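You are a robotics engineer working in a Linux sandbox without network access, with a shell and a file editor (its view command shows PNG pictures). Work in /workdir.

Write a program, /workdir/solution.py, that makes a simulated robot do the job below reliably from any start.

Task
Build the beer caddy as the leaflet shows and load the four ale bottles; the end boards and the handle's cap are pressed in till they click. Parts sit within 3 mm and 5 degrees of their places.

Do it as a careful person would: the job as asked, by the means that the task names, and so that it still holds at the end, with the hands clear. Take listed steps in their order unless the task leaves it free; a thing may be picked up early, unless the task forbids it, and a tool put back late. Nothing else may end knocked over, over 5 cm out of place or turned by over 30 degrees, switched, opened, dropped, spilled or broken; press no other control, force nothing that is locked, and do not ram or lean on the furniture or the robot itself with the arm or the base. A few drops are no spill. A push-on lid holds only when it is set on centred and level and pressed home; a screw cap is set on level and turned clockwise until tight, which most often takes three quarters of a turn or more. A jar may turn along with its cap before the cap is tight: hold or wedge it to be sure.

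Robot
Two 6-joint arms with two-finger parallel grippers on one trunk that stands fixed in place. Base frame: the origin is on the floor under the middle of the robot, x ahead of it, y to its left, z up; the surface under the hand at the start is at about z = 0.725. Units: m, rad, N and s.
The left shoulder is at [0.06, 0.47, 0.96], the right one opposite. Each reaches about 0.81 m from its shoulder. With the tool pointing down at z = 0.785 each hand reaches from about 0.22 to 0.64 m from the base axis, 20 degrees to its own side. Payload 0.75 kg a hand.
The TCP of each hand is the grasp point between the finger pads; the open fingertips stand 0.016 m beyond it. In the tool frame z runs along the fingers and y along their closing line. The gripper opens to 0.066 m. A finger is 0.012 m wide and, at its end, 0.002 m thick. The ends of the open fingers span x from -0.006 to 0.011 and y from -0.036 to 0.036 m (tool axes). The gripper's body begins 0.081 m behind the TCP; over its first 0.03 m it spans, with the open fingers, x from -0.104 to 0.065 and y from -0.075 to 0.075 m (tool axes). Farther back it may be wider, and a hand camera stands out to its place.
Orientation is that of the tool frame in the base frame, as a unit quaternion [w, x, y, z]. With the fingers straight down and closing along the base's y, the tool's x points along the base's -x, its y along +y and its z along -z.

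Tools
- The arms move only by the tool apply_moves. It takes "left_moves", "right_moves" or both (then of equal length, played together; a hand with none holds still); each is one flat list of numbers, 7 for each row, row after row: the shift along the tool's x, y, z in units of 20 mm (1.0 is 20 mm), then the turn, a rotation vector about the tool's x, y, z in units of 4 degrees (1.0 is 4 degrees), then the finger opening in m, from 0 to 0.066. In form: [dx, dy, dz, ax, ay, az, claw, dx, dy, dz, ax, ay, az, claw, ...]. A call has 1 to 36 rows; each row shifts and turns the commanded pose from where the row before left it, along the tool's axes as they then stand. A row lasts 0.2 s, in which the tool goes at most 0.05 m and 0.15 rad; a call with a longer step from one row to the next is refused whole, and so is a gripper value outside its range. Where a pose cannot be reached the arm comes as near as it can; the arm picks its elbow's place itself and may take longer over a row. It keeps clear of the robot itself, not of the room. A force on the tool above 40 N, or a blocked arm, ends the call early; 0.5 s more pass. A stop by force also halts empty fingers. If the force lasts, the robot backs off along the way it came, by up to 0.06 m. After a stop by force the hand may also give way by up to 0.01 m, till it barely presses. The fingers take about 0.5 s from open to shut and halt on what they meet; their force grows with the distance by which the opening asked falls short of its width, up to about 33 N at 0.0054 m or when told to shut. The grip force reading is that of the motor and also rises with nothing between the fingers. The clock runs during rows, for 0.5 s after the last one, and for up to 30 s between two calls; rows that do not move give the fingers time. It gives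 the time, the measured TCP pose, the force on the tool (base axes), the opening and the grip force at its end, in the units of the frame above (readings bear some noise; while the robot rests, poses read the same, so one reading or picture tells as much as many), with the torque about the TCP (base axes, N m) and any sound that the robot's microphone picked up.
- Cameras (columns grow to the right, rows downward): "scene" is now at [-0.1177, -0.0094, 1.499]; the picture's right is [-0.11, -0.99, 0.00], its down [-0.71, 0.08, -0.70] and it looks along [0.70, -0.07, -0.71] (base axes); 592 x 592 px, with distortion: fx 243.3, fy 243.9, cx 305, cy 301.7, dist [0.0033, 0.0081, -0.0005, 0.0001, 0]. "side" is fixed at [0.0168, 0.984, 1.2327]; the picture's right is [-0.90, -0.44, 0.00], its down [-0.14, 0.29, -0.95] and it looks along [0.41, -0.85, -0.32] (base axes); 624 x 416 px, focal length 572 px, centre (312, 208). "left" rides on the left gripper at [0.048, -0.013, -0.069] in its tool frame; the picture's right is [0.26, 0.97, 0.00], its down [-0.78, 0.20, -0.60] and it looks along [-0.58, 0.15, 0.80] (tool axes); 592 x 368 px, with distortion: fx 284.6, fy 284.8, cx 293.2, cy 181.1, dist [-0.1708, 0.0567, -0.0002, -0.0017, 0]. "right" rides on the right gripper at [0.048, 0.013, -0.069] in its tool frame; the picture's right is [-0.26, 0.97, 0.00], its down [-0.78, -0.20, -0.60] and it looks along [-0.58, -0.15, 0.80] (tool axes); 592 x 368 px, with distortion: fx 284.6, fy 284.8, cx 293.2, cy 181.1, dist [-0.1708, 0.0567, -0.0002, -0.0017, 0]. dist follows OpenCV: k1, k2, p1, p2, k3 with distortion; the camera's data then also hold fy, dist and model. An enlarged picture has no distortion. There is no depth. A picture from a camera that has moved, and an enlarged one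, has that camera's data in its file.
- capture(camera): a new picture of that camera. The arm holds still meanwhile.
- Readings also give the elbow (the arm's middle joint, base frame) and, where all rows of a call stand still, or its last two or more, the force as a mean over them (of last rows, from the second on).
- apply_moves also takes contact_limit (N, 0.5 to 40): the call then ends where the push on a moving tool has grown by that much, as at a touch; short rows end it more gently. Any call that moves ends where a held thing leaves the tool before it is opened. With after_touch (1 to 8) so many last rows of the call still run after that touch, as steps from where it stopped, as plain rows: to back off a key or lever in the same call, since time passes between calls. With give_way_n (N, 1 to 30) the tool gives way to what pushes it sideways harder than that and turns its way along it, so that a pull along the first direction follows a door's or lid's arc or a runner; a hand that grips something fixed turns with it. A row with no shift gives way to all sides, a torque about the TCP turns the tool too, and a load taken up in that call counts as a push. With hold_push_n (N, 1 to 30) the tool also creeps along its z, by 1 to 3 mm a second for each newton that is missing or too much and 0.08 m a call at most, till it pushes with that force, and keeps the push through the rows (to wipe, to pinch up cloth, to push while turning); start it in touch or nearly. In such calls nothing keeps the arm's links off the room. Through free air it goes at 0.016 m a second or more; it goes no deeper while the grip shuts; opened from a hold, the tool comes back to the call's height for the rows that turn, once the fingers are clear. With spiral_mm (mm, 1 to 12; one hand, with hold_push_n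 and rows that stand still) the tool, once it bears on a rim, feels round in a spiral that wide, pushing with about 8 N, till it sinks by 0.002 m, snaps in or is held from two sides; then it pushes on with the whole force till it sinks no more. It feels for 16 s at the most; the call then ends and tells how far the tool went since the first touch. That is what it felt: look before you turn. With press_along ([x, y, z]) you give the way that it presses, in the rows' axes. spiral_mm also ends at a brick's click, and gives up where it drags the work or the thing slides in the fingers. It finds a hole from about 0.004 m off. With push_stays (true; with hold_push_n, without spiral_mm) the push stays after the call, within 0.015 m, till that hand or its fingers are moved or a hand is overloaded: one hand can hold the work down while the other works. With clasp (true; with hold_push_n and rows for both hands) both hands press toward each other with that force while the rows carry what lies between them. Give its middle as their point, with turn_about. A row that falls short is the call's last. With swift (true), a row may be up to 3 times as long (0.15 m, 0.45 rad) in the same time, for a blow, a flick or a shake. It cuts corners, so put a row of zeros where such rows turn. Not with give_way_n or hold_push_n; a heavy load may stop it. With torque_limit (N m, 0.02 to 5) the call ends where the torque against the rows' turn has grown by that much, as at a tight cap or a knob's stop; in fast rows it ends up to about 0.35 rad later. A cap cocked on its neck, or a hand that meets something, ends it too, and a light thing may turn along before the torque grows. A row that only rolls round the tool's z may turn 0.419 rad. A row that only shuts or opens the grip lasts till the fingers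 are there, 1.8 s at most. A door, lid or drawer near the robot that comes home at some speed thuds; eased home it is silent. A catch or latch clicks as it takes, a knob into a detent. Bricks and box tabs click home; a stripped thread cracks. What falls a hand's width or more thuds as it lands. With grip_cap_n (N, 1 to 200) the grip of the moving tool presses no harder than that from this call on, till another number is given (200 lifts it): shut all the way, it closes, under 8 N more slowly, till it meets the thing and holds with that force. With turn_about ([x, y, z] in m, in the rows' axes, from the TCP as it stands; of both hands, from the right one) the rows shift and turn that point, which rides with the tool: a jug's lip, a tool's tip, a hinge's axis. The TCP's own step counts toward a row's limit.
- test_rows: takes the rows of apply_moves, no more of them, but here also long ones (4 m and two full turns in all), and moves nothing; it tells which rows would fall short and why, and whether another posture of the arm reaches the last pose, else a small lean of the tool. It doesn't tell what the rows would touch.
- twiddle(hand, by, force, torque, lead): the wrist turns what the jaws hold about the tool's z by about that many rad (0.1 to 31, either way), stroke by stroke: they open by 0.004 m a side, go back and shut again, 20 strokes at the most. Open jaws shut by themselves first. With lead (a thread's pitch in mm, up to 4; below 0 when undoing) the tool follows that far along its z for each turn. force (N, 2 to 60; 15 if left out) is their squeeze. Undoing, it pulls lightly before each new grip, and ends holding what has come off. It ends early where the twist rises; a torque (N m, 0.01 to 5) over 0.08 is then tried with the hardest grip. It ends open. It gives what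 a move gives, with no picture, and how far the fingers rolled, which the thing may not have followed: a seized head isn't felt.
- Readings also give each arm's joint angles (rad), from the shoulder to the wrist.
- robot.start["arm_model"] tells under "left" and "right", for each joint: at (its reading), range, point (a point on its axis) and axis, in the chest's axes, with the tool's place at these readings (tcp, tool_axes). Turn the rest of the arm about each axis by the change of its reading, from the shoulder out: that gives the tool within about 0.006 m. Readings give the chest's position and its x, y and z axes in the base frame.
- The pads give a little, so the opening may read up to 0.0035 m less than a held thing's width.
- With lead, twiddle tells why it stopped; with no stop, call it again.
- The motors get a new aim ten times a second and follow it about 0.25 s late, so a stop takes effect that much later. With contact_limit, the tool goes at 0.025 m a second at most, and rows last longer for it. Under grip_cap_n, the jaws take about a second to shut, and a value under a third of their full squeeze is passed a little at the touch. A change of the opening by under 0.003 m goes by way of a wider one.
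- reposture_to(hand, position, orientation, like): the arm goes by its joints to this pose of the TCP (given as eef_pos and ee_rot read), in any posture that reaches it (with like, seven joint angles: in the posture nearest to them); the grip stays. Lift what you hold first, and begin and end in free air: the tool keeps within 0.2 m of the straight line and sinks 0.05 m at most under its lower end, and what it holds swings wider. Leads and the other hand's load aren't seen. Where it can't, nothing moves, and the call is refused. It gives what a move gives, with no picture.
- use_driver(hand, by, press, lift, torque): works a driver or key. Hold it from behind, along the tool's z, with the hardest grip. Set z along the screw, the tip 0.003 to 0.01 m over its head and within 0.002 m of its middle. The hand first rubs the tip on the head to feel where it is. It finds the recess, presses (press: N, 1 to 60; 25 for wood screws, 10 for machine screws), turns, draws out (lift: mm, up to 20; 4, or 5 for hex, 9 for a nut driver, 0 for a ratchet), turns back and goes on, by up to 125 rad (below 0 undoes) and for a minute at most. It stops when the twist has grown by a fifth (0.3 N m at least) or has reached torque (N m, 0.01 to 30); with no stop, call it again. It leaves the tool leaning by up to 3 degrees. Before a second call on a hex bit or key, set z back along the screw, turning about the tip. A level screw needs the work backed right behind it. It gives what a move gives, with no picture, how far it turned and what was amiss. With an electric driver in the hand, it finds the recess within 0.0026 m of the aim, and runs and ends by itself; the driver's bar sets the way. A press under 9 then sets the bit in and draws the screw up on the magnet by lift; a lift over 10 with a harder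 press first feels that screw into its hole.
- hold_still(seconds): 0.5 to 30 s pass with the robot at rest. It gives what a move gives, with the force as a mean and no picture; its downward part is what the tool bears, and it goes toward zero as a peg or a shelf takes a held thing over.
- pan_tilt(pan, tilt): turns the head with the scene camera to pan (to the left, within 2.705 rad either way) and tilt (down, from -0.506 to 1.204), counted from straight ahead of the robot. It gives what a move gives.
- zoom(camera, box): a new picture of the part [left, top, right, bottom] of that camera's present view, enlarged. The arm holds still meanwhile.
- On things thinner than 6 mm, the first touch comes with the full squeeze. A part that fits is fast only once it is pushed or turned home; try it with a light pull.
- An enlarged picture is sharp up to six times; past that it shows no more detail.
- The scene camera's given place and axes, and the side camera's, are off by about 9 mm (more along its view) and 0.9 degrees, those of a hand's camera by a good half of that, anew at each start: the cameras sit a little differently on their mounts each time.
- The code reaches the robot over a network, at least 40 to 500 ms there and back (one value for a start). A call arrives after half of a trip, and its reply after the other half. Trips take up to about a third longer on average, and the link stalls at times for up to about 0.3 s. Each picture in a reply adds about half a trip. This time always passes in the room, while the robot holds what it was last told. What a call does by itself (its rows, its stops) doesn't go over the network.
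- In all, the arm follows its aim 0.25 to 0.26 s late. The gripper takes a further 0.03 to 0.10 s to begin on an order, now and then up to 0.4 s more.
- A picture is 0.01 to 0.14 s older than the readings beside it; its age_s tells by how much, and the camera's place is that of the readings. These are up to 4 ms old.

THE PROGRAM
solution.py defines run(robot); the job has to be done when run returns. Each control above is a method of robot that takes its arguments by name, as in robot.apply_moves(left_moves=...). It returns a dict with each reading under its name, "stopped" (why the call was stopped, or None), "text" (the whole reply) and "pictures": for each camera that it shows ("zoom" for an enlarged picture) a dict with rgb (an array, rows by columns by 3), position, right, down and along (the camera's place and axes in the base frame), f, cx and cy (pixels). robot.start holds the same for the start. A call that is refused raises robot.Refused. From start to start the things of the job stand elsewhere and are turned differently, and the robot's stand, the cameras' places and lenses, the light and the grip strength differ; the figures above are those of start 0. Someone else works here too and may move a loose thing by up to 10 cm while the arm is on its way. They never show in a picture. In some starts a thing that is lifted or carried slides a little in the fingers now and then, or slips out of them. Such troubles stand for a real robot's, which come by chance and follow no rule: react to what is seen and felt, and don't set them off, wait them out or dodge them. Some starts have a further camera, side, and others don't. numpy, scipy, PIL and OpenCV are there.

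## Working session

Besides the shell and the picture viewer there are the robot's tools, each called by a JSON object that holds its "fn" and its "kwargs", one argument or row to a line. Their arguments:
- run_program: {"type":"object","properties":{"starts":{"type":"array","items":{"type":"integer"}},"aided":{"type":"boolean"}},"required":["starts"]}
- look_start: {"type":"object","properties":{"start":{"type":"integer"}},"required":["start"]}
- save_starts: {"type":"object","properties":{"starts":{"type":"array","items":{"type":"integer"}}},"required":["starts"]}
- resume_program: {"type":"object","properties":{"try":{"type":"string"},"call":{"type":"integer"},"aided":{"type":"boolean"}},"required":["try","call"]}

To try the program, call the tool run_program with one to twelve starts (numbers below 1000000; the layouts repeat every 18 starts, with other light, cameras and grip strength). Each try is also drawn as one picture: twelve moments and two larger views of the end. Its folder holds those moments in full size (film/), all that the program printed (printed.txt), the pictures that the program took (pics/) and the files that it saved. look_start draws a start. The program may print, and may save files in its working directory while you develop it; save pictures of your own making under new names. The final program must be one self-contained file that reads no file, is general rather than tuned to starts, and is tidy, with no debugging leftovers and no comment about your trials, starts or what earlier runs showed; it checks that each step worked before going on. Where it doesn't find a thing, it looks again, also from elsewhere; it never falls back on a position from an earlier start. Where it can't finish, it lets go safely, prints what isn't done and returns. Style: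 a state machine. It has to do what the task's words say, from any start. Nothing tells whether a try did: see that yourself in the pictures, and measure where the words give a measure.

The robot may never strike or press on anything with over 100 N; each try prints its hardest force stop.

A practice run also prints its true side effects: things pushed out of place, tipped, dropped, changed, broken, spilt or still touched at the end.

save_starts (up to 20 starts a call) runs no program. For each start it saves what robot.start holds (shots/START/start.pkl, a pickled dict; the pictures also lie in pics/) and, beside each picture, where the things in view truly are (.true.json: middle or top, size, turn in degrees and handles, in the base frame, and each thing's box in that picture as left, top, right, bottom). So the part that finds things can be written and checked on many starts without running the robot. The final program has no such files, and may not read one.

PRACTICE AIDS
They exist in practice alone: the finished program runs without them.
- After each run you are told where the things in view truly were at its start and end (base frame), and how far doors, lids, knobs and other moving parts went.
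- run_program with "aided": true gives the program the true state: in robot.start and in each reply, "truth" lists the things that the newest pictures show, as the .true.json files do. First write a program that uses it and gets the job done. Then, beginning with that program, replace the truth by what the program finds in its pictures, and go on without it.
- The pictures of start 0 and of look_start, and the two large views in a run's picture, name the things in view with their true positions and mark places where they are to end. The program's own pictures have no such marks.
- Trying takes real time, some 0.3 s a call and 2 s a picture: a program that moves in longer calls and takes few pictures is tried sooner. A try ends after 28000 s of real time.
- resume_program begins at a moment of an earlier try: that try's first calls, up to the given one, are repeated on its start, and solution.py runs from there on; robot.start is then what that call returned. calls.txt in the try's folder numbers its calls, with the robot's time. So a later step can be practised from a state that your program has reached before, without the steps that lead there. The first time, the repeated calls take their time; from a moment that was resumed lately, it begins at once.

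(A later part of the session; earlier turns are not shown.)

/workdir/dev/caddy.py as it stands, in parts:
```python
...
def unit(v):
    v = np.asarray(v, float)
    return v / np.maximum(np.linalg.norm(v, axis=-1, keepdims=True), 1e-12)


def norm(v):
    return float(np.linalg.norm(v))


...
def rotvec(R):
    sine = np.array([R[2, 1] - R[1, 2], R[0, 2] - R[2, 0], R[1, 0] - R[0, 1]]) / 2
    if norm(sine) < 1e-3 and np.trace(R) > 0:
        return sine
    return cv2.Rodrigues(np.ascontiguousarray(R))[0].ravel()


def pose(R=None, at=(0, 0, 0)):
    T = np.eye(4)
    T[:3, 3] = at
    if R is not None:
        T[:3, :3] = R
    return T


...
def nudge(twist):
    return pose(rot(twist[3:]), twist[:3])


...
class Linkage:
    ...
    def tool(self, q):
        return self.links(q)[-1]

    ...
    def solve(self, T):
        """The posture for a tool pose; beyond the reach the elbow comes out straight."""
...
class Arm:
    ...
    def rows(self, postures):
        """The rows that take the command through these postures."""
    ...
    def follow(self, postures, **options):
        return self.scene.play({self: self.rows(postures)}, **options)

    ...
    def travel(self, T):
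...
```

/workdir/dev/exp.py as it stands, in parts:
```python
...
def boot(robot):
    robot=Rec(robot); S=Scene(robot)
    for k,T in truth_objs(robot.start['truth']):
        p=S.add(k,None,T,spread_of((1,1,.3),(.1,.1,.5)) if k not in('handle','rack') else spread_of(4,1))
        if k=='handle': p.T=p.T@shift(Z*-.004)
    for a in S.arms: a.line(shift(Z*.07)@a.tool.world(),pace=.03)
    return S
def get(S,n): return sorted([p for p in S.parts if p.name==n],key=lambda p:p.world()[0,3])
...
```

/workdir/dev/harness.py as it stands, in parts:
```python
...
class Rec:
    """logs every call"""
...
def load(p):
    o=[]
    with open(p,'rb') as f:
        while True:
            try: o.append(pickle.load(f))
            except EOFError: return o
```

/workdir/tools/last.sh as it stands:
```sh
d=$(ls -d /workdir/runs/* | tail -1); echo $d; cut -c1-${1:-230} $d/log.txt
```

```bash
cd /workdir && sh tools/last.sh 400
```

```text
/workdir/runs/016_start0
0 0.5 [0. 0. 0. 0. 2. 0.] [-0.1  0.1  0.2] [ 0.  0.  0. -2.  0.  0.] [0.  0.1 0.1]
0 1.0 [ 0.  0. -2.  0.  2.  0.] [-0.1  0.   0.3] [ 0.  0.  0. -2.  0.  0.] [0.  0.1 0.1]
0 1.5 [ 0.  0. -2.  0.  2.  0.] [-0.1 -0.1  0.4] [ 0.  0.  0. -2.  0.  0.] [0.  0.2 0.1]
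0 2.0 [ 0.  0. -2.  0.  2.  2.] [-0.1 -0.3  0.6] [ 0.  0.  0. -2.  0.  0.] [0.  0.2 0.1]
0 2.5 [ 0.  0. -2.  0. -3.  2.] [ 0.  -1.1  0.7] [ 0.  0.  0. -2.  0.  0.] [0.  0.2 0.1]
0 3.0 [ 0.  0. -2.  0. -3.  2.] [-0.1 -1.1  0.7] [ 0.  0.  0. -2.  0.  0.] [0.  0.3 0.1]
0 3.5 [ 0.  0. -2.  0. -3.  2.] [-0.1 -1.2  0.7] [  0.   0.   0.  12.   0. -16.] [-1.3  2.   0.3]
0 4.0 [ 0.  0. -2.  0. -3.  2.] [-0.2 -1.2  0.7] [  0.   0.   0.  12.   0. -16.] [-1.2  2.   0.3]
0 4.5 [ 0.  0. -2.  0. -3.  2.] [-0.2 -1.2  0.6] [  0.   0.   0.  12.   0. -16.] [-1.2  1.9  0.4]
0 5.0 [ 0.  0. -2.  0. -3.  2.] [-0.3 -1.2  0.6] [  0.   0.   0.  12.   0. -16.] [-1.2  1.9  0.4]
0 5.5 [ 2.  0. -2.  0. -1.  3.] [-0.7 -1.6  0.2] [  0.   0.   0.  12.   0. -16.] [-1.1  1.9  0.4]
0 6.0 [ 4.  0. -2.  0. -1.  3.] [-1.  -1.8  0.2] [  0.   0.   0.  12.   0. -16.] [-1.1  1.9  0.4]
0 6.5 [ 4.  0. -2.  0. -1.  3.] [-1.1 -1.8  0.2] [  0.   0.   0.  12.   0. -16.] [-1.1  1.9  0.5]
0 7.0 [ 4.  0. -2.  0. -1.  3.] [-1.2 -1.6  0.2] [  0.   0.   0.  12.   0. -16.] [-1.   1.8  0.5]
0 7.5 [ 4.  0. -2.  0. -1.  3.] [-1.2 -1.7  0.2] [  0.   0.   0.  12.   0. -16.] [-1.   1.8  0.5]
0 8.0 [ 4.  0. -2.  0. -5.  3.] [-1.3 -2.6  0.5] [  0.   0.   0.  12.   0. -16.] [-1.   1.8  0.5]
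0 8.5 [ 6.  0. -2.  0. -5.  5.] [-2.1 -3.2  0.5] [  0.   0.   0.  10.   0. -16.] [-0.6  1.8  0.6]
0 9.0 [ 6.  0. -2. -2. -5.  7.] [-2.  -3.2  0.6] [  0.   0.   0.  10.   0. -16.] [-0.6  1.8  0.6]
0 9.5 [ 6.  0.  0. -2. -5.  7.] [-2.1 -3.2  0.5] [  0.   0.   0.  10.   0. -16.] [-0.6  1.9  0.6]
0 10.0 [ 6.  0.  0. -2. -5.  7.] [-2.1 -3.2  0.4] [  0.   0.   0.  10.   0. -16.] [-0.6  1.9  0.6]
0 10.5 [ 6.  0.  0. -2. -5.  7.] [-2.2 -3.3  0.4] [  0.   0.   0.  10.   0. -16.] [-0.6  1.9  0.6]
0 11.0 [ 7.  0.  0. -2. -5.  9.] [-2.9 -3.9  0.3] [  0.   0.   0.  10.   0. -16.] [-0.7  1.9  0.6]
0 11.5 [ 9.  0.  0. -2. -5. 10.] [-3.1 -4.1  0.3] [  0.   0.   0.   5.  -2. -16.] [-0.1  1.6  0.7]
0 12.0 [ 9.  0.  0. -2. -5. 10.] [-3.2 -4.1  0.2] [  0.   0.   0.   5.  -2. -16.] [-0.1  1.6  0.6]
1 -1 [0. 0. 0. 0. 2. 0.] [-0.1  0.3  0. ] [0. 0. 0. 0. 0. 0.] [0. 0. 0.]
1 -2 [0. 0. 0. 0. 5. 0.] [-0.2  0.9  0.2] [0. 0. 0. 0. 0. 0.] [-0.1  0.  -0.1]
1 -3 [0. 0. 0. 0. 5. 0.] [-0.2  0.8  0.3] [0. 0. 0. 0. 0. 0.] [-0.1  0.  -0.1]
1 -4 [0. 0. 0. 0. 7. 0.] [-0.4  1.3  0.4] [0. 0. 0. 0. 0. 0.] [-0.2 -0.1 -0.2]
1 -5 [ 0.  0. -2.  0.  9.  0.] [-0.4  1.1  0.5] [2. 0. 0. 0. 0. 0.] [-0.3  0.  -0.2]
1 -6 [ 0.  0. -2.  0.  5. -5.] [-0.3  0.4  0.3] [ 5.  0.  0. -3.  0.  7.] [-0.7  0.5 -0.1]
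1 -7 [ 0.  0. -2.  0.  4. -5.] [-0.3  0.2  0.4] [ 5.  0.  0. -3.  0.  7.] [-0.8  0.6 -0.1]
1 -8 [ 0.  0. -2.  0.  4. -7.] [-0.4  0.2  0.5] [ 5.  0.  0. -3.  0.  7.] [-0.7  0.6  0. ]
1 -9 [ 0.  0. -2.  0. -3. -8.] [-0.5 -1.3  0.9] [ 5.  0.  0. -3.  0.  7.] [-0.7  0.6  0.1]
1 -10 [ 0.  0. -2.  2. -3. -8.] [-0.7 -1.2  0.7] [ 5. -2.  0. -3.  0.  7.] [-0.7  0.7  0.1]
1 -11 [ 0.  0. -2.  3. -3. -8.] [-0.9 -1.2  0.7] [ 5. -2.  0. -3.  2.  7.] [-0.8  0.6  0.2]
1 -12 [ 0.  0. -2.  5. -2. -8.] [-1.  -0.8  0.7] [ 5. -2.  0. -3.  6.  7.] [-1.4  0.   0.1]
1 -13 [ 0. -2. -2.  5. -2. -8.] [-1.2 -0.6  0.8] [ 5. -2.  0. -3.  6.  7.] [-1.4  0.1  0.3]
1 -14 [ 0. -2. -2.  3.  0. -7.] [-1.1 -0.3  1.1] [ 5. -4.  0. -3.  6.  7.] [-1.3  0.1  0.4]
1 -15 [ 2. -2. -2.  2.  2. -5.] [-0.7 -0.2  1.7] [  5. -11.   0.   0.  -3.   2.] [-0.8  1.3  3.4]
1 -16 [ 2. -2. -2.  2.  2. -5.] [-0.7 -0.2  1.9] [  5. -11.   0.  -2.  -3.   4.] [-0.7  1.1  3.4]
1 -17 [ 2. -2. -2. -2. -2. -3.] [-0.3 -0.8  2.3] [  5. -12.   0.  -2.  -1.   4.] [-1.   0.9  3.3]
1 -18 [ 2. -3.  0. -4. -3. -3.] [-0.3 -1.   2.4] [  7. -12.   0.  -2.  -1.   4.] [-1.   0.9  3.3]
1 -19 [ 2. -3.  0. -4. -3. -3.] [-0.4 -0.8  2.5] [  7. -12.   0.  -2.   2.   4.] [-1.7  0.6  3.3]
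1 -20 [ 2. -3.  0. -4. -3. -3.] [-0.4 -0.8  2.6] [  7. -12.   0.  -2.   2.   4.] [-1.6  0.6  3.4]
1 -21 [ 2. -3.  0. -4.  0. -5.] [-0.5 -0.4  2.8] [  7. -12.   0.  -2.   2.   4.] [-1.6  0.6  3.6]
1 -22 [ 2. -3.  0. -2.  2. -5.] [-0.4 -0.2  2.8] [  7. -14.   0.  -2.   4.   4.] [-1.8  0.5  3.8]
1 -23 [ 2. -5.  0.  0.  4. -8.] [-0.6  0.1  2.9] [  7. -14.   0.  -2.   4.   4.] [-1.5  0.6  3.6]
1 -24 [ 2. -5. -2.  0.  4. -8.] [-0.6  0.   3.2] [  5. -21.   0.  -2.   2.   4.] [-1.5  0.7  6.1]
1 -25 [ 2. -9. -2.  0. -5. -8.] [-0.7 -1.7  5.4] [  7. -23.   0.  -2.  -1.   4.] [-1.1  1.1  6.6]
1 -26 [ 2. -9. -2.  0. -5. -8.] [-0.8 -1.6  5.5] [  7. -23.   0.  -2.  -1.   4.] [-1.2  1.   6.6]
1 -27 [  2. -10.  -2.   0.  -5.  -8.] [-0.7 -1.6  6.1] [  7. -23.   0.  -2.  -1.   4.] [-1.3  1.   6.6]
1 -28 [  2. -10.   0.  -2.  -3.  -7.] [-0.5 -1.4  6.5] [  7. -23.   0.  -2.  -1.   4.] [-1.3  1.   6.6]
1 -29 [  2. -10.   0.  -4.  -3.  -7.] [-0.5 -1.2  6.6] [  7. -23.   0.  -2.  -1.   4.] [-1.4  0.9  6.6]
1 -30 [  2. -10.   0.  -4.  -3.  -7.] [-0.5 -1.1  6.7] [  7. -25.   0.  -2.   2.   4.] [-1.9  0.3  6.5]
1 -31 [  2. -12.   0.  -4.  -2.  -7.] [-0.4 -0.6  7.5] [  7. -25.   0.  -2.   2.   4.] [-1.9  0.3  6.6]
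1 -32 [  2. -14.   0.  -4.   0.  -7.] [-0.4 -0.5  7.7] [  7. -25.   0.  -2.   2.   4.] [-1.9  0.4  6.7]
1 -33 [  2. -14.   0.  -4.   0.  -7.] [-0.4 -0.5  7.9] [  7. -25.   0.  -2.   2.   4.] [-1.9  0.4  6.8]
1 -34 [  2. -14.   0.  -4.   2.  -7.] [-0.5 -0.2  8.4] [  7. -26.   0.  -2.   2.   4.] [-1.9  0.4  6.9]
1 -35 [  2. -21.   0.  -4.  -7.  -7.] [-0.5 -2.1 11.6] [  7. -30.   0.   5.   2.   4.] [-2.4  1.5  8.2]
1 -36 [  2. -21.   0.  -4.  -7.  -7.] [-0.5 -1.9 11.7] [  7. -30.   0.   5.   2.   4.] [-2.4  1.5  8.3]
4 1 [ 0. -2.  0.  0.  0.  0.] [0.  0.3 0.7] [ 0. -5.  0.  2.  0. -2.] [-0.1 -0.1  1.2]
4 2 [ 0. -2.  2.  0.  0.  0.] [-0.1  0.4  0.7] [ 0. -5.  0.  2.  0. -2.] [-0.2 -0.2  1.2]
4 3 [ 0. -2.  2.  0.  0.  0.] [-0.1  0.5  0.8] [ 0. -5.  0. -7.  0. -2.] [ 0.1 -1.1  1.3]
4 4 [ 0. -3.  2.  0.  0.  0.] [-0.1  0.6  0.9] [ 0. -5.  0. -7.  0.  0.] [ 0.2 -1.2  1.3]
4 5 [ 0. -3.  2.  0.  0.  0.] [-0.2  0.6  1. ] [ 0. -5.  0. -7.  0.  0.] [ 0.1 -1.2  1.3]
4 6 [ 0. -3.  2.  2. 18.  0.] [-0.7  4.   0.6] [ 0. -5.  2. -7.  0.  0.] [ 0.1 -1.2  1.3]
4 7 [ 0. -3.  2.  2. 18.  0.] [-0.7  3.9  0.9] [ 0. -5.  2. -7.  0.  0.] [ 0.  -1.2  1.2]
4 8 [ 0. -3.  2.  2. 18.  0.] [-0.8  3.7  1. ] [ 0. -5.  2. -7.  7.  0.] [-0.8 -1.9  0.8]
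4 9 [ 0. -3.  2.  2. 16.  0.] [-0.8  3.6  1.2] [ 0. -5.  2. -8. 11.  0.] [-1.2 -2.2  0.7]
4 10 [ 0. -5.  2.  2. 16.  0.] [-0.8  3.5  1.3] [ 2. -5.  0. -8. 11.  0.] [-1.2 -2.2  0.7]
4 11 [ 0. -5.  2.  2. 14.  0.] [-0.8  3.3  1.4] [ 2. -5.  0. -8.  9.  1.] [-1.1 -2.   0.9]
4 12 [ 0. -5.  2.  2. 14.  0.] [-0.7  3.2  1.7] [ 2. -5.  0. -8.  9.  1.] [-1.1 -2.   0.9]
4 13 [ 0. -5.  2.  2. 14.  0.] [-0.7  3.3  1.8] [ 2. -5.  0. -8.  9.  1.] [-1.1 -2.   0.8]
4 14 [ 0. -5.  2.  2. 14.  0.] [-0.7  3.3  1.9] [ 2. -5.  2. -8.  9.  1.] [-1.2 -2.   0.8]
4 15 [ 0. -5.  2.  4. 23. -1.] [-0.8  5.   1.9] [ 2. -5.  2. -8.  9.  1.] [-1.2 -2.   0.8]
4 16 [ 0. -7.  2.  4. 23. -1.] [-0.8  5.   2.1] [ 2. -5.  2. -8. 16.  1.] [-2.2 -3.  -0.1]
4 17 [ 0. -7.  2.  4. 21. -3.] [-0.8  4.9  2.3] [ 2. -5.  2. -8. 16.  1.] [-2.2 -3.   0. ]
4 18 [ 0. -7.  2.  4. 21. -3.] [-0.8  4.9  2.4] [ 2. -5.  0. -8. 16.  1.] [-2.2 -3.   0. ]
4 19 [ 0. -7.  2.  4. 21. -3.] [-1.   4.8  2.3] [ 2. -5.  0. -8. 16.  1.] [-2.2 -2.9  0.1]
4 20 [ 0. -7.  2.  4. 21. -3.] [-1.   4.8  2.4] [  2.  -5.   0. -10.  16.   1.] [-2.1 -3.   0.1]
4 21 [ 0. -7.  2.  7. 26. -7.] [-1.2  6.   2.1] [  2.  -5.   0. -10.  16.   1.] [-2.2 -2.9  0.1]
4 22 [ 0. -7.  2.  7. 28. -7.] [-1.1  6.   2.3] [  2.  -7.   2. -10.  16.   1.] [-2.2 -2.9  0.1]
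4 23 [ 0. -9.  2.  7. 28. -7.] [-1.1  6.   2.5] [ 4. -7.  2. -5. 24.  3.] [-3.5 -3.4 -0.4]
4 24 [ 0. -9.  0.  7. 28. -7.] [-1.3  5.9  2.8] [ 4. -7.  0. -3. 24.  3.] [-3.7 -3.1 -0.4]
3 1 [0. 0. 0. 0. 0. 0.] [0.1 0.1 0.2] [0. 0. 0. 0. 0. 0.] [0. 0. 0.]
3 2 [0. 0. 0. 0. 0. 0.] [0.1 0.  0.3] [ 0.  0.  0.  0.  0. -2.] [0.1 0.1 0.1]
3 3 [0. 0. 0. 0. 0. 0.] [0.1 0.  0.4] [-2.  0.  0.  0.  0. -2.] [0.1 0.1 0.1]
3 4 [0. 0. 0. 0. 0. 0.] [0.  0.  0.5] [-2.  0.  0.  0.  0. -2.] [0.2 0.  0.2]
3 5 [0. 0. 0. 0. 0. 0.] [0.  0.1 0.5] [-2.  0.  0.  0.  0. -2.] [0.2 0.  0.2]
3 6 [ 0.  0.  2.  0. -2.  0.] [ 0.1 -0.2  0.6] [ 0.  0.  0.  0. -1. -2.] [0.2 0.  0.2]
3 7 [ 0. -1.  2.  0. -2.  0.] [ 0.1 -0.1  0.6] [ 0.  0.  0.  5.  0. -2.] [-0.3  0.6  0.1]
3 8 [ 0. -1.  2.  0. -2.  0.] [ 0.  -0.1  0.6] [ 0.  0.  0.  5.  0. -2.] [-0.3  0.6  0.1]
3 9 [ 0. -1.  2.  0.  0. 13.] [0.  0.3 0.6] [ 0.  0.  0.  5.  0. -2.] [-0.3  0.7  0.1]
3 10 [ 0. -1.  2.  0.  0. 13.] [-0.1  0.3  0.6] [ 0.  0.  0.  5.  0. -2.] [-0.3  0.7  0.2]
3 11 [ 0. -1.  2.  9.  5.  9.] [-1.5  1.3 -0.4] [ 0.  0.  0.  5.  0. -2.] [-0.3  0.7  0.2]
3 12 [ 0. -1.  2.  9.  5.  9.] [-1.5  1.3 -0.3] [ 0.  0.  0.  9.  0. -2.] [-0.9  1.3  0.3]
3 13 [ 0. -1.  2.  9.  5.  9.] [-1.5  1.2 -0.1] [ 0.  0.  0.  9. -1. -2.] [-0.9  1.3  0.4]
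3 14 [ 0. -1.  2.  9.  5.  7.] [-1.5  1.2  0. ] [ 0.  0.  0.  9. -1. -2.] [-0.9  1.4  0.4]
3 15 [ 0. -1.  2.  9.  5.  7.] [-1.5  1.2  0.1] [ 0.  0.  0.  9.  0. -2.] [-1.   1.2  0.3]
3 16 [ 0. -1.  2.  9.  5.  7.] [-1.2  1.2  0. ] [ 0.  0.  0.  9.  0. -2.] [-1.   1.2  0.3]
3 17 [ 0. -1.  2. 11.  7.  7.] [-1.2  1.2  0.2] [ 0.  0.  0. 14.  0. -2.] [-1.4  2.1  0.2]
3 18 [ 0. -1.  0. 11.  7.  7.] [-1.2  1.1  0.3] [ 0.  0.  0. 14.  0. -2.] [-1.5  2.1  0.2]
3 19 [ 0. -1.  0. 11.  7.  7.] [-1.2  1.1  0.4] [ 0.  0.  0. 14.  0. -2.] [-1.5  2.1  0.2]
3 20 [ 0. -3.  0. 11.  7.  7.] [-1.2  1.   0.5] [ 0.  0.  0. 14.  0. -2.] [-1.5  2.1  0.3]
3 21 [ 0. -3.  0. 11.  7.  7.] [-1.3  1.   0.8] [ 0.  0.  0. 14.  0. -2.] [-1.5  2.1  0.3]
3 22 [ 0. -3.  0. 11.  7.  7.] [-1.4  1.   0.8] [ 0.  0.  0. 19.  0. -2.] [-2.2  2.6  0.4]
3 23 [ 0. -3.  0. 20.  7.  7.] [-2.4  0.9 -0.1] [ 0.  0.  0. 21.  0. -2.] [-2.2  2.7  0.4]
3 24 [ 0. -3.  0. 18.  5.  7.] [-2.4  0.4  0. ] [ 0.  0.  0. 21.  0. -2.] [-2.2  2.7  0.4]
time_s: 272.6
left_eef_pos: [0.3981, 0.0547, 0.9768]
left_ee_rot: [0.357, -0.014, 0.933, -0.028]
left_ft_force: [0.4, -0.6, -2.0]
left_wrist_torque: [0.03, -0.01, 0.05]
left_gripper_width: 0.0118
left_grasp_force: 32.9
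left_joint angles: [1.105, 0.391, 0.0, 1.482, -0.759, 0.998, 1.471]
left_elbow: [0.1361, 0.3192, 1.215]
right_eef_pos: [0.2939, -0.2989, 0.9849]
right_ee_rot: [0.204, -0.311, 0.927, 0.045]
right_ft_force: [0.8, 0.0, -0.4]
right_wrist_torque: [0.0, -0.05, 0.01]
right_gripper_width: 0.0661
right_grasp_force: 0.0
right_joint angles: [0.667, -0.454, 0.0, 2.325, -0.068, 0.853, 0.052]
right_elbow: [-0.001, -0.5181, 1.2561]
left joints allow a turn about the tool's z of: [4.538, -1.571]
right joints allow a turn about the tool's z of: [2.967, -3.142]
chest position: [-0.0, -0.0001, 0.9598]
chest axes: [[1.0, 0.0, 0.0], [0.0, 1.0, 0.0], [0.0, 0.0, 1.0]]
head pan, tilt: [-0.105, 0.796]
```

```bash
cd /workdir/dev && cat > q1.py <<'E'
from exp import *
import sys
class D: start={}; Refused=KeyError
Rec.cur=D()
S=pickle.load(open('/workdir/runs/014_start0/state_61.pkl','rb'))
L=load('/workdir/runs/016_start0/log.pkl')
data={}
for a in S.arms:
    T=a.command.copy(); C=[];Q=[]
    for n,name,k,r in L:
        for row in np.reshape(k.get(a.side+'_moves',[]),(-1,7)): T=T@nudge(np.r_[row[:3]*.02,row[3:6]*4*DEG])
        if len(k.get('left_moves',[]))==7 and 'right_moves' in k: C.append(T.copy()); Q.append(np.delete(r[a.side+'_joint angles'],2))
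    data[a.side]=(a,np.array(C),np.array(Q))
def rnd(x,s): return np.round(x/s)*s
def svd(R): u,_,vt=np.linalg.svd(R); return u@vt
def gs(R,i,j):
    o=np.zeros_like(R); o[...,i]=unit(R[...,i]); b=R[...,j]-(R[...,j]*o[...,i]).sum(-1,keepdims=True)*o[...,i]; o[...,j]=unit(b); k=3-i-j
    o[...,k]=np.cross(o[...,(k+1)%3],o[...,(k+2)%3]); return o
H={'none':lambda R:R}
for s in (.01,.005,.002): H['quat%g'%s]=lambda R,s=s:Rotation.from_quat(rnd(Rotation.from_matrix(R).as_quat(),s)).as_matrix()
for s in (.01,.5*DEG,DEG,.005):
    H['rotvec%.4f'%s]=lambda R,s=s:Rotation.from_rotvec(rnd(Rotation.from_matrix(R).as_rotvec(),s)).as_matrix()
    for e in ('xyz','XYZ','zyx','zxy','yxz','yzx','xzy','zyz'): H['eul%s%.4f'%(e,s)]=lambda R,s=s,e=e:Rotation.from_euler(e,rnd(Rotation.from_matrix(R).as_euler(e),s)).as_matrix()
H['svd']=lambda R:svd(rnd(R,.01))
for i,j in itertools.permutations(range(3),2): H['gs%d%d'%(i,j)]=lambda R,i=i,j=j:gs(rnd(R,.01),i,j)
rs=np.random.default_rng(0)
def play(qc,db):
    q=qc[0].copy(); o=[]
    for c in qc: q=np.clip(q,c-db,c+db); o.append(q)
    return np.array(o)
if __name__=='__main__':
  out=[]
  for h,f in H.items():
    e=[]
    for side,(a,C,Q) in data.items():
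        best=(9,0)
        for t in range(400):
            w=rs.normal(0,.002,3)*(t>0); T=C.copy(); T[:,:3,:3]=f(rot(w)@C[:,:3,:3])
            q=play(a.linkage.solve(inv(a.root)@T),np.array([1,6,5,2,2,2])*1e-3)
            c=np.sqrt(((np.diff(q,axis=0)-np.diff(Q,axis=0))[:,3:]**2).mean())*1e3
            if t==0: c0=c
            if c<best[0]: best=(c,w*1e3)
        e.append((round(c0,2),round(best[0],2),best[1]))
    out.append((e[0][1]+e[1][1],h,e))
  for o in sorted(out,key=lambda o:o[0])[:8]+out[:1]: print(*o)
E
python3 q1.py
```

```text
3.79 rotvec0.0050 [(np.float64(2.13), np.float64(1.91), array([0.65, 0.04, 0.21])), (np.float64(2.09), np.float64(1.88), array([ 0.99, -2.27,  1.74]))]
3.91 none [(np.float64(2.02), np.float64(2.02), array([2.09, 3.44, 3.17])), (np.float64(1.89), np.float64(1.89), array([ 4.51,  2.33, -1.49]))]
3.91 quat0.002 [(np.float64(2.23), np.float64(1.98), array([ 1.26, -0.88,  3.97])), (np.float64(2.19), np.float64(1.93), array([ 0.6 ,  2.78, -1.01]))]
3.94 eulyzx0.0050 [(np.float64(2.26), np.float64(2.0), array([-1.58, -0.04,  5.91])), (np.float64(2.2), np.float64(1.94), array([ 0.77, -1.64, -2.37]))]
3.95 eulXYZ0.0050 [(np.float64(2.32), np.float64(2.0), array([-0.87,  1.06, -0.99])), (np.float64(2.37), np.float64(1.95), array([-2.17, -0.84, -1.52]))]
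3.96 eulyxz0.0050 [(np.float64(2.37), np.float64(2.0), array([-2.5 , -0.79,  1.09])), (np.float64(2.14), np.float64(1.96), array([-0.95,  0.14, -3.7 ]))]
4.01 eulxyz0.0050 [(np.float64(2.21), np.float64(2.08), array([ 0.43,  3.53, -1.87])), (np.float64(2.36), np.float64(1.93), array([-2.5 ,  5.59, -1.31]))]
4.02 eulzyx0.0050 [(np.float64(2.32), np.float64(2.02), array([-0.15,  1.05, -1.59])), (np.float64(2.37), np.float64(2.0), array([-3.97, -1.06, -0.99]))]
3.91 none [(np.float64(2.02), np.float64(2.02), array([2.09, 3.44, 3.17])), (np.float64(1.89), np.float64(1.89), array([ 4.51,  2.33, -1.49]))]
```

```bash
cd /workdir/dev && cat > q2.py <<'E'
from q1 import *
np.set_printoptions(precision=1,sign=' ',floatmode='fixed')
for side,(a,C,Q) in data.items():
    F=a.root@a.linkage.tool(Q); print(side)
    for i in range(1,len(C)):
        d=rotvec(F[i,:3,:3]@F[i-1,:3,:3].T)*1e3
        if norm(d)>3.6: print(i,'jump w',d,'tool',F[i,:3,:3].T@d,'dp',(F[i,:3,3]-F[i-1,:3,3])*1e3,'cmd quat',Rotation.from_matrix(C[i,:3,:3]).as_quat()*1e3,'rv',Rotation.from_matrix(C[i,:3,:3]).as_rotvec()*1e3,'eul',Rotation.from_matrix(C[i,:3,:3]).as_euler('xyz')*1e3)
E
python3 q2.py
```

```text
left
4 jump w [-3.7 -0.6 -3.3] tool [ 5.0 -0.5  0.0] dp [ 0.1 -1.0  0.1] cmd quat [ -3.1 931.4 -24.3 363.3] rv [  -8.0 2397.2  -62.5] eul [-3077.1   743.0 -3109.8]
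15 jump w [-3.0 -0.5 -2.7] tool [ 4.0 -0.4  0.0] dp [ 0.1 -0.8  0.1] cmd quat [ -0.5 931.4 -25.3 363.2] rv [  -1.4 2397.3  -65.1] eul [-3077.1   743.0 -3115.3]
29 jump w [ 0.4 -0.6 -6.4] tool [ 4.0 -0.4  5.0] dp [ 0.0 -0.8  0.1] cmd quat [  0.4 930.8 -28.5 364.4] rv [   1.0 2394.5  -73.3] eul [-3069.7   745.6 -3114.3]
32 jump w [-4.5 -0.8 -5.4] tool [ 7.0 -0.7  1.0] dp [ 0.1 -1.4  0.2] cmd quat [ -0.1 930.5 -29.7 365.0] rv [  -0.2 2393.0  -76.5] eul [-3066.0   746.8 -3111.8]
40 jump w [-2.6 -3.8 -2.5] tool [ 3.7 -3.7  0.3] dp [ 0.5 -0.7  0.5] cmd quat [ -1.3 929.8 -33.1 366.7] rv [  -3.5 2389.2  -85.0] eul [-3056.1   750.2 -3105.0]
44 jump w [ 3.6  0.2  0.5] tool [-3.0  0.3  2.0] dp [-0.0  0.6 -0.1] cmd quat [ -2.0 929.4 -34.7 367.5] rv [  -5.1 2387.2  -89.2] eul [-3051.1   751.8 -3101.6]
48 jump w [-10.2  -2.9  -6.0] tool [11.6 -2.8 -2.3] dp [ 0.1 -1.8  2.3] cmd quat [ -2.6 929.0 -36.4 368.3] rv [  -6.7 2385.3  -93.5] eul [-3046.1   753.5 -3098.2]
51 jump w [ 3.4 -0.5  1.4] tool [-3.5 -0.5  1.3] dp [ 0.0  0.9 -0.5] cmd quat [ -3.1 928.7 -37.7 369.0] rv [  -7.9 2383.8  -96.6] eul [-3042.3   754.7 -3095.6]
58 jump w [-12.8  -4.2  -6.0] tool [13.6 -4.2 -4.1] dp [ 0.1 -1.7  3.9] cmd quat [ -4.2 928.0 -40.6 370.4] rv [ -10.7 2380.4 -104.0] eul [-3033.5   757.5 -3089.6]
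65 jump w [ 12.3   3.9  12.7] tool [-17.7   3.4  -1.1] dp [-0.4  3.5 -0.7] cmd quat [ -5.4 928.1 -38.2 370.3] rv [ -13.9 2380.8  -98.0] eul [-3038.3   757.4 -3088.8]
74 jump w [ 6.4  2.8  5.9] tool [-8.8  2.6 -0.1] dp [-0.4  1.7 -0.4] cmd quat [ -7.1 928.4 -34.1 369.9] rv [ -18.1 2382.1  -87.4] eul [-3047.3   756.5 -3088.9]
80 jump w [ 5.1  3.0  1.3] tool [-4.7  3.0  2.4] dp [-0.4  0.9 -0.5] cmd quat [ -8.2 928.6 -31.3 369.6] rv [ -20.9 2383.0  -80.3] eul [-3053.4   755.9 -3089.0]
92 jump w [-7.3  0.8 10.9] tool [ -2.0   0.2 -13.0] dp [-0.0  0.4 -0.0] cmd quat [-10.7 930.1 -31.2 365.9] rv [ -27.6 2390.9  -80.1] eul [-3051.7   747.7 -3083.2]
94 jump w [ 2.5  8.2  3.1] tool [-4.3  8.0 -0.9] dp [-1.2  0.8 -1.1] cmd quat [-11.2 930.4 -31.5 365.1] rv [ -28.8 2392.5  -80.9] eul [-3050.7   746.0 -3081.9]
106 jump w [-3.9  7.7  2.7] tool [ 0.8  7.5 -4.9] dp [-1.1 -0.2 -1.0] cmd quat [-13.9 932.1 -33.2 360.4] rv [ -35.8 2402.5  -85.4] eul [-3044.6   735.4 -3074.4]
right
6 jump w [  4.8   5.1  10.0] tool [-10.3   0.6  -6.5] dp [-1.3  1.6 -0.2] cmd quat [-311.9  928.1   36.4  200.1] rv [-871.8 2594.2  101.8] eul [-3079.3   405.1 -2480.4]
22 jump w [-2.5 -4.4  1.8] tool [ 3.6 -2.2 -3.4] dp [ 0.7 -0.3  0.2] cmd quat [-315.6  926.8   37.2  199.9] rv [-882.2 2590.9  104.1] eul [-3079.3   405.1 -2472.4]
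35 jump w [-2.5  3.1 -0.4] tool [ 0.2  4.0 -0.0] dp [-0.5 -0.5 -0.3] cmd quat [-315.3  925.7   39.2  205.5] rv [-878.7 2580.0  109.3] eul [-3079.2   417.1 -2471.9]
38 jump w [ 10.5 -11.7   4.4] tool [ -2.6 -15.9  -2.5] dp [ 0.8  1.4  2.7] cmd quat [-315.1  925.4   39.7  206.9] rv [-877.6 2577.3  110.6] eul [-3079.2   420.1 -2471.9]
47 jump w [ 5.6 -7.1 -1.8] tool [ 0.8 -8.8  2.3] dp [ 0.5 -0.3  2.2] cmd quat [-314.7  924.5   41.2  211.0] rv [-874.5 2569.2  114.4] eul [-3079.2   429.1 -2471.8]
48 jump w [ 3.1 -3.9  2.3] tool [-1.0 -5.1 -1.7] dp [ 0.0  0.8  0.8] cmd quat [-314.6  924.4   41.3  211.5] rv [-874.1 2568.3  114.8] eul [-3079.2   430.1 -2471.8]
58 jump w [ 7.7  1.0 -2.1] tool [-5.1 -3.7  5.0] dp [-0.7  0.7  1.1] cmd quat [-314.1  923.5   42.9  216.1] rv [-870.6 2559.3  119.0] eul [-3079.1   440.1 -2471.8]
60 jump w [ 3.8 -3.2  1.2] tool [-1.4 -4.9 -0.3] dp [-0.3  0.1  1.4] cmd quat [-314.1  923.5   42.9  216.1] rv [-870.5 2559.4  118.9] eul [-3079.1   440.1 -2471.9]
62 jump w [-6.8 -5.3  2.7] tool [ 6.6 -0.3 -6.1] dp [ 0.8 -1.0  0.1] cmd quat [-314.1  923.7   42.5  215.2] rv [-871.0 2561.2  118.0] eul [-3079.1   438.1 -2472.0]
67 jump w [-4.4  5.4 -0.6] tool [ 0.4  7.0 -0.0] dp [-0.9 -0.8 -0.6] cmd quat [-314.2  924.2   41.6  212.9] rv [-872.3 2565.8  115.6] eul [-3078.9   433.2 -2472.4]
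68 jump w [-3.3  2.5 -0.1] tool [ 0.9  4.0 -0.7] dp [-0.4 -0.6 -0.3] cmd quat [-314.2  924.3   41.5  212.5] rv [-872.6 2566.7  115.1] eul [-3078.9   432.2 -2472.4]
75 jump w [-4.5  5.4 -0.6] tool [ 0.4  7.0 -0.0] dp [-0.9 -0.9 -0.6] cmd quat [-314.3  925.1   40.2  209.3] rv [-874.3 2573.1  111.8] eul [-3078.8   425.2 -2472.9]
82 jump w [-0.6  9.5 -2.0] tool [-4.1  8.1  3.5] dp [-1.9  0.1 -0.7] cmd quat [-314.4  925.8   38.9  206.1] rv [-876.1 2579.5  108.5] eul [-3078.6   418.2 -2473.4]
90 jump w [ 3.1  3.7 -1.6] tool [-3.7  1.2  3.3] dp [-0.6  0.5 -0.1] cmd quat [-312.9  926.6   41.6  204.6] rv [-872.4 2583.7  116.1] eul [-3085.9   417.2 -2478.5]
95 jump w [ 3.0  2.4 -1.2] tool [-3.0  0.2  2.6] dp [-0.4  0.5 -0.0] cmd quat [-311.7  927.0   43.7  203.9] rv [-869.6 2586.0  121.9] eul [-3091.1   417.2 -2482.1]
100 jump w [ 3.8  3.0 -1.5] tool [-3.8  0.2  3.3] dp [-0.5  0.6 -0.1] cmd quat [-310.6  927.5   45.7  203.1] rv [-866.8 2588.2  127.6] eul [-3096.4   417.2 -2485.7]
105 jump w [ 3.8  3.0 -1.5] tool [-3.8  0.2  3.3] dp [-0.5  0.6 -0.1] cmd quat [-309.5  927.9   47.8  202.4] rv [-864.0 2590.5  133.4] eul [-3101.6   417.1 -2489.3]
```

```bash
cd /workdir && cat > solution.py <<'E'
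import sys; sys.path.insert(0,'/workdir/dev')
from exp import *
def run(robot):
    S=boot(robot); L,R=S.arms
    np.set_printoptions(precision=1)
    for thL,thR,j in ((0,45,4),(60,30,4),(0,30,5)):
        for a,th,y in ((L,thL,.47),(R,thR,-.47)): a.travel(pose(rot(Y*(np.pi-th*DEG)),(.42,y,1.0)))
        S.play({a:a.rows([a.aim()+np.eye(6)[j]*k for k in(-.03,-.03,0,0)]) for a in S.arms})
        a0={a:a.aim() for a in S.arms}; p0={a:a.reading[:3,3].copy() for a in S.arms}; out={a:[] for a in S.arms}; q0={a:np.delete(S.reply[a.side+'_joint angles'],2) for a in S.arms}
        for i in range(1,49):
            S.play({a:a.rows([a0[a]+np.eye(6)[j]*i*1e-3]) for a in S.arms})
            for a in S.arms: out[a].append((norm(a.reading[:3,3]-p0[a])/a.linkage.lengths[5]*1e3,(np.delete(S.reply[a.side+'_joint angles'],2)-q0[a])[j]*1e3))
        for a,th in ((L,thL),(R,thR)): print(a.side,th,j,'cmd-read',(a0[a]-q0[a])*1e3); print(np.array(out[a]).T)
E
```

```text
(no output)
```

{"fn": "run_program", "kwargs": {
  "starts": [0],
  "aided": true
}}

```text
start 0: the program crashed; ended at 56 s after 53 calls; force stops 0; side effects: none; picture: runs/017_start0/film.png
truly, at the start (base frame, m): caddy base middle [0.505, -0.047, 0.736], turned -89.0 degrees; caddy slat middle [0.455, 0.195, 0.753], turned -89.0 degrees; caddy slat middle [0.5, 0.195, 0.753], turned -89.0 degrees; caddy handle middle [0.401, 0.188, 0.751], turned 1.0 degrees; ale bottle middle [0.435, -0.204, 0.828], turned -90.0 degrees; ale bottle middle [0.455, -0.314, 0.828], turned -164.0 degrees; ale bottle middle [0.539, -0.2, 0.828], turned -94.0 degrees; ale bottle middle [0.582, -0.294, 0.828], turned -174.0 degrees; caddy end board middle [0.547, 0.196, 0.837], turned 1.0 degrees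; caddy end board middle [0.597, 0.196, 0.837], turned 1.0 degrees; handle end cap middle [0.367, -0.261, 0.734], turned 41.0 degrees; mill hopper middle [0.44, -0.425, 0.752], turned -90.0 degrees; mill spindle middle [0.565, -0.43, 0.791], turned -90.0 degrees; spindle rest middle [0.565, -0.43, 0.733], turned -90.0 degrees; parts rack middle [0.495, 0.195, 0.745], turned -89.0 degrees; mill drawer middle [0.428, -0.52, 0.746], turned -90.0 degrees
truly, at the end (base frame, m): caddy base middle [0.505, -0.047, 0.736], turned -89.0 degrees; caddy slat middle [0.455, 0.195, 0.753], turned -89.0 degrees; caddy slat middle [0.5, 0.195, 0.753], turned -89.0 degrees; caddy handle middle [0.401, 0.188, 0.751], turned 1.0 degrees; ale bottle middle [0.435, -0.204, 0.828], turned -90.0 degrees; ale bottle middle [0.455, -0.314, 0.828], turned -164.0 degrees; ale bottle middle [0.539, -0.2, 0.828], turned -94.0 degrees; ale bottle middle [0.582, -0.294, 0.828], turned -174.0 degrees; caddy end board middle [0.547, 0.196, 0.837], turned 1.0 degrees; caddy end board middle [0.597, 0.196, 0.837], turned 1.0 degrees; handle end cap middle [0.367, -0.261, 0.734], turned 41.0 degrees; mill hopper middle [0.44, -0.425, 0.752], turned -90.0 degrees; half butter stick middle [0.39, 0.522, 0.747], turned -90.0 degrees; mill drawer middle [0.428, -0.52, 0.746], turned -90.0 degrees; whole butter stick middle [0.39, 0.4, 0.747], turned -90.0 degrees; butter board middle [0.39, 0.445, 0.728], turned -90.0 degrees
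Traceback (most recent call last):
  File "solution.py", line 7, in run
    for a,th,y in ((L,thL,.47),(R,thR,-.47)): a.travel(pose(rot(Y*(np.pi-th*DEG)),(.42,y,1.0)))
                                              ~~~~~~~~^^^^^^^^^^^^^^^^^^^^^^^^^^^^^^^^^^^^^^^^^
  File "/workdir/dev/caddy.py", line 997, in travel
    raise Setback(f"the {self.side} arm has no free way")
caddy.Setback: the left arm has no free way
```

```bash
cd /workdir && sh tools/last.sh 400
```

```text
/workdir/runs/017_start0
left 0 4 cmd-read [  4.7 -12.2  -2.  -19.    5.7   9.7]
[[ 0.5  5.   5.5 14.1 14.1 14.1 14.5 14.5 15.  15.5 15.5 25.  25.6 25.6 25.7 24.7 25.2 25.7 25.7 30.6 30.7 30.7 30.7 31.2 31.2 31.7 35.9 38.7 38.7 47.4 47.4 46.9 46.9 47.  47.  47.  47.  53.5 53.5
  53.5 53.5 53.6 53.6 53.7 59.5 59.6 59.6 59.6]
 [ 0.   0.   0.   7.   7.   9.   9.   9.   9.   9.   9.  16.  18.  18.  18.  16.  16.  16.  16.  23.  23.  23.  23.  23.  23.  23.  27.  30.  30.  37.  39.  39.  37.  37.  37.  37.  37.  44.  44.
  44.  44.  44.  44.  44.  49.  51.  51.  51. ]]
right 45 4 cmd-read [  0.5  -3.    0.3 -37.9   4.9  31.1]
[[ 4.3  9.7 14.5 15.1 15.7 18.6 19.8 20.  20.3 33.8 32.  31.9 30.  30.  32.2 32.2 31.3 34.9 36.4 36.4 36.7 37.7 37.5 38.2 38.2 49.1 48.4 47.7 47.4 46.8 45.7 51.7 54.3 54.1 56.8 56.8 56.5 56.3 55.6
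  54.6 54.5 55.2 58.6 58.2 58.9 58.5 59.2 69.6]
 [ 0.   2.   3.   3.   3.   5.   5.   5.   5.  19.  17.  17.  15.  15.  21.  21.  19.  21.  21.  21.  21.  21.  21.  21.  21.  35.  35.  35.  35.  35.  35.  38.  40.  40.  45.  45.  45.  45.  45.
  43.  43.  43.  45.  45.  45.  45.  45.  56. ]]
```

```bash
cd /workdir/dev && cat > q3.py <<'E'
from exp import *
np.set_printoptions(precision=1,sign=' ',linewidth=250)
L=load('/workdir/runs/017_start0/log.pkl')[-49:]
for s in('left','right'):
    Q=np.array([np.delete(r[s+'_joint angles'],2) for n,_,k,r in L]); P=np.array([r[s+'_eef_pos'] for n,_,k,r in L]); W=np.array([r[s+'_ee_rot'] for n,_,k,r in L])
    print(s,Q[0],P[0],W[0])
    for row in np.c_[(Q-Q[0])*1e3,(P-P[0])*1e4].T: print(''.join('%4d'%round(x) for x in row))
st=pickle.load(open('/workdir/shots/0/start.pkl','rb')); print(st['arm_model']['left'])
print(L[-1][3]['text'][:300]); print(L[-1][2])
E
python3 q3.py
```

```text
left [-0.   0.   1.7  0.   1.4 -0. ] [ 0.4  0.5  1. ] [-0.  0.  1. -0.]
   0   0   0   0   0   0   0   0   0   0  -2  -2  -2  -2  -2  -2  -2  -2  -2  -2  -2  -4  -4  -4  -4  -4  -4  -4  -4  -4  -4  -4  -4  -4  -4  -4  -4  -4  -4  -4  -4  -4  -4  -4  -4  -4  -4  -4  -4
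   0   0  -2  -2  -2  -2  -3  -3  -3  -3  -3  -3  -3  -3  -3  -3  -3  -5  -5  -5  -5  -5  -5  -5  -5  -5  -5  -5  -5  -5  -5  -7  -7  -7  -7  -7  -7  -7  -7  -7  -7  -7  -7  -7  -7  -7  -7  -7  -7
   0   0   3   3   3   3   3   3   3   3   3   3   5   3   3   3   3   3   5   5   5   5   5   5   5   5   5   5   5   5   5   5   5   5   5   5   5   5   5   5   5   5   5   5   5   5   5   5   5
   0   0   0   0   0   0   0   0   0   0   0   0   2   2   2   2   2   2   2   2   4   4   4   4   4   4   4  -2  -2  -2  -2   0   0   0   0   0   0   0   0   0   0   0   0   0   0   2   2   2   2
   0   0   0   0   7   7   9   9   9   9   9   9  16  18  18  18  16  16  16  16  23  23  23  23  23  23  23  27  30  30  37  39  39  37  37  37  37  37  44  44  44  44  44  44  44  49  51  51  51
   0   0   0   0   0   0   0   0   0   0   0   0   0  -2  -2  -2  -2  -2  -2  -2  -2  -4  -4  -4  -4  -4  -4  -4  -4  -4  -4  -4  -4  -4  -4  -4  -4  -4  -4  -4  -4  -4  -4  -4  -4  -4  -6  -6  -6
   0  -1 -10 -11 -28 -28 -28 -29 -29 -30 -31 -31 -50 -51 -51 -51 -49 -50 -51 -51 -61 -61 -61 -61 -62 -62 -63 -70 -76 -76 -94 -94 -93 -93 -93 -93 -93 -93-106-106-106-106-106-106-106-118-118-118-118
   0   0   0   0  -2  -1  -1  -1  -1   0   0   0   1   3   3   4   4   4   4   5   1   3   3   3   4   4   4  14  14  14   9   9   9   9   9   9   9   9   9   9   9   9   9   9   9   5   6   6   6
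   0   0   0  -1  -3  -2  -2  -1  -1  -1  -1   0   1   2   3   3   4   4   3   3   4   5   5   5   6   6   6   7   3   4   6   7   8   8   9   9   9   9  10  10  11  11  12  12  13  13  14  14  15
right [ 0.  -0.4  2.4  0.   0.4 -0. ] [ 0.4 -0.5  1. ] [ 0.4  0.   0.9  0. ]
   0   0   0   0   0  -2  -2  -2  -2  -2  -2  -2  -2  -2  -2  -2  -2  -3  -3  -3  -3  -3  -3  -3  -3  -3  -3  -3  -3  -3  -3  -3  -3  -3  -3  -3  -3  -3  -3  -2  -2  -2  -2  -2  -2  -2  -2  -2  -2
   0  -1  -3  -3  -3  -3  -3  -3  -3  -3  -3  -3  -3  -3  -3  -3  -3  -3  -3  -3  -3  -5  -5  -5  -5  -5  -5  -5  -5  -5  -5  -5  -5  -5  -5  -5  -5  -5  -5  -5  -5  -5  -5  -5  -5  -5  -5  -5  -5
   0   0   6   6   6   6   6   6   6   6   6   6   6   6   6   6   6   6   6   7   7   7   7   7   7   7   7   7   6   6   6   6   6   6   6   6   6   6   6   6   6   6   6   6   7   7   7   7   7
   0   0  -4 -14 -14 -14 -13 -20 -16 -16 -18 -20 -21 -21 -21  -2   0   3 -14 -21 -21 -21 -23 -23 -23 -23  -9  -9  -7  -7  -9  -2 -25 -30 -30 -27 -27 -27 -27 -21 -21 -21 -21 -32 -28 -28 -28 -28 -18
   0   0   2   3   3   3   5   5   5   5  19  17  17  15  15  21  21  19  21  21  21  21  21  21  21  21  35  35  35  35  35  35  38  40  40  45  45  45  45  45  43  43  43  45  45  45  45  45  56
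   0   0   0  11  13  13   9   9  11  11  16  18  18  18  18   4   2  -3  13  18  18  18  20  20  20  21  16  16  16  14  16   7  16  21  23  21  21  21  21  23  23  23  23  28  30  30  30  30  14
   0  -8 -16 -21 -22 -23 -29 -29 -30 -30 -50 -47 -47 -44 -44 -51 -51 -50 -51 -52 -52 -53 -53 -53 -54 -54 -76 -75 -74 -74 -73 -72 -76 -79 -79 -85 -85 -85 -85 -85 -83 -83 -84 -88 -88 -89 -88 -89-107
   0  -3  -4 -13 -13 -13 -12 -17 -16 -16 -17 -19 -20 -21 -21  -4  -5  -7 -22 -27 -27 -27 -29 -28 -28 -28 -15 -15 -15 -15 -16 -11 -30 -34 -33 -27 -27 -27 -26 -22 -23 -22 -22 -30 -27 -27 -27 -27 -18
   0  -1 -10 -15 -16 -17 -20 -21 -21 -22 -42 -39 -38 -35 -35 -39 -39 -37 -42 -43 -43 -43 -45 -45 -46 -46 -60 -59 -58 -57 -56 -55 -63 -66 -66 -70 -70 -69 -69 -68 -67 -67 -68 -71 -71 -72 -72 -73 -87
{'at': [0.91839, 0.35675, 0.0, 1.14825, 0.00052, 1.65981, 0.91351], 'range': [[-3.05433, 3.05433], [-1.81514, 1.22173], [0.0, 0.0], [0.03491, 3.10669], [-3.05433, 3.05433], [-1.8326, 2.19911], [-3.05433, 3.05433]], 'point': [[0.06, 0.47, -0.048], [0.06, 0.47, 0.0], [0.06, 0.47, 0.0], [0.1575, 0.3424, 0.2603], [0.2786, 0.1838, 0.2735], [0.3392, 0.1045, 0.28], [0.3377, 0.1064, 0.1753]], 'axis': [[0.0, 0.0, -1.0], [0.7946, 0.6071, 0.0], [0.0, 0.0, 0.0], [0.7946, 0.6071, 0.0], [-0.6058, 0.7929, -0.0658], [0.7947, 0.6071, -0.0005], [0.0145, -0.0181, 0.9997]], 'slides': [False, False, False, False, False, False, False], 'tcp': [0.3364, 0.1081, 0.0803], 'tool_axes': [[-0.9999, 0.0041, 0.0138], [0.0043, 0.9998, 0.018], [-0.0137, 0.0181, -0.9997]]}
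time_s: 56.3
left_eef_pos: [0.4096, 0.4689, 0.9968]
left_ee_rot: [-0.027, 0.001, 1.0, -0.01]
left_ft_force: [0.9, -0.8, -0.7]
left_wrist_torque: [0.02, 0.0, 0.0]
left_gripper_width: 0.0661
left_grasp_force: 0.0
left_joint angles: [-0.009, 0.026, 0.0, 1.754, 0.021, 1.419, -0.016]
left_elbow: [0.1268,
{'left_moves': [0.009987601516500688, -2.774333751620617e-06, -4.993803037756095e-06, 3.978874086375468e-06, 0.014323946710953222, 7.545437797361743e-19, 0.066], 'right_moves': [0.009987367628910837, -1.1384006559644888e-05, -4.993687474641462e-06, 1.6326999808466065e-05, 0.014323933187883093, -1.393817056491918e-18, 0.066]}
```

```bash
cd /workdir && cat > solution.py <<'E'
import sys; sys.path.insert(0,'/workdir/dev')
from exp import *
def run(robot):
    S=boot(robot); L,R=S.arms
    a=R; a.travel(pose(rot(Y*(np.pi-35*DEG)),(.45,-.47,1.0))); j=4
    for opt,rep in ((dict(give_way_n=30),1),(dict(contact_limit=40),1),(dict(swift=True),1),(dict(torque_limit=5),1),({},4)):
        a.follow([a.aim()+np.eye(6)[j]*k for k in(-.03,-.03,0,0)])
        a0=a.aim(); out=[]
        for i in range(0,31):
            if i: a.follow([a0+np.eye(6)[j]*i*1e-3]*rep,**opt)
            out.append(np.r_[np.delete(S.reply[a.side+'_joint angles'],2)*1e3,a.reading[:3,3]*1e4,Rec.cur.t*10])
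        out=np.array(out); print(opt,rep,'cmd-read',a0*1e3-out[0,:6])
        for row in (out-out[0]).T: print(''.join('%4d'%round(x) for x in row))
E
```

```text
(no output)
```

{"fn": "run_program", "kwargs": {
  "starts": [0],
  "aided": true
}}

```text
start 0: the program ran to its end; ended at 168 s after 158 calls; force stops 0; side effects: none; picture: runs/018_start0/film.png
truly, at the start (base frame, m): caddy base middle [0.505, -0.047, 0.736], turned -89.0 degrees; caddy slat middle [0.455, 0.195, 0.753], turned -89.0 degrees; caddy slat middle [0.5, 0.195, 0.753], turned -89.0 degrees; caddy handle middle [0.401, 0.188, 0.751], turned 1.0 degrees; ale bottle middle [0.435, -0.204, 0.828], turned -90.0 degrees; ale bottle middle [0.455, -0.314, 0.828], turned -164.0 degrees; ale bottle middle [0.539, -0.2, 0.828], turned -94.0 degrees; ale bottle middle [0.582, -0.294, 0.828], turned -174.0 degrees; caddy end board middle [0.547, 0.196, 0.837], turned 1.0 degrees; caddy end board middle [0.597, 0.196, 0.837], turned 1.0 degrees; handle end cap middle [0.367, -0.261, 0.734], turned 41.0 degrees; mill hopper middle [0.44, -0.425, 0.752], turned -90.0 degrees; mill spindle middle [0.565, -0.43, 0.791], turned -90.0 degrees; spindle rest middle [0.565, -0.43, 0.733], turned -90.0 degrees; parts rack middle [0.495, 0.195, 0.745], turned -89.0 degrees; mill drawer middle [0.428, -0.52, 0.746], turned -90.0 degrees
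truly, at the end (base frame, m): caddy base middle [0.505, -0.047, 0.736], turned -89.0 degrees; caddy slat middle [0.455, 0.195, 0.753], turned -89.0 degrees; caddy slat middle [0.5, 0.195, 0.753], turned -89.0 degrees; caddy handle middle [0.401, 0.188, 0.751], turned 1.0 degrees; ale bottle middle [0.435, -0.204, 0.828], turned -90.0 degrees; ale bottle middle [0.455, -0.314, 0.828], turned -164.0 degrees; ale bottle middle [0.539, -0.2, 0.828], turned -94.0 degrees; ale bottle middle [0.582, -0.294, 0.828], turned -174.0 degrees; caddy end board middle [0.547, 0.196, 0.837], turned 1.0 degrees; caddy end board middle [0.597, 0.196, 0.837], turned 1.0 degrees; handle end cap middle [0.367, -0.261, 0.734], turned 41.0 degrees; mill hopper middle [0.44, -0.425, 0.752], turned -90.0 degrees; mill drawer middle [0.428, -0.52, 0.746], turned -90.0 degrees; mill spindle middle [0.565, -0.43, 0.791], turned -90.0 degrees; spindle rest middle [0.565, -0.43, 0.733], turned -90.0 degrees; burr ring middle [0.565, -0.525, 0.735], turned -90.0 degrees
```

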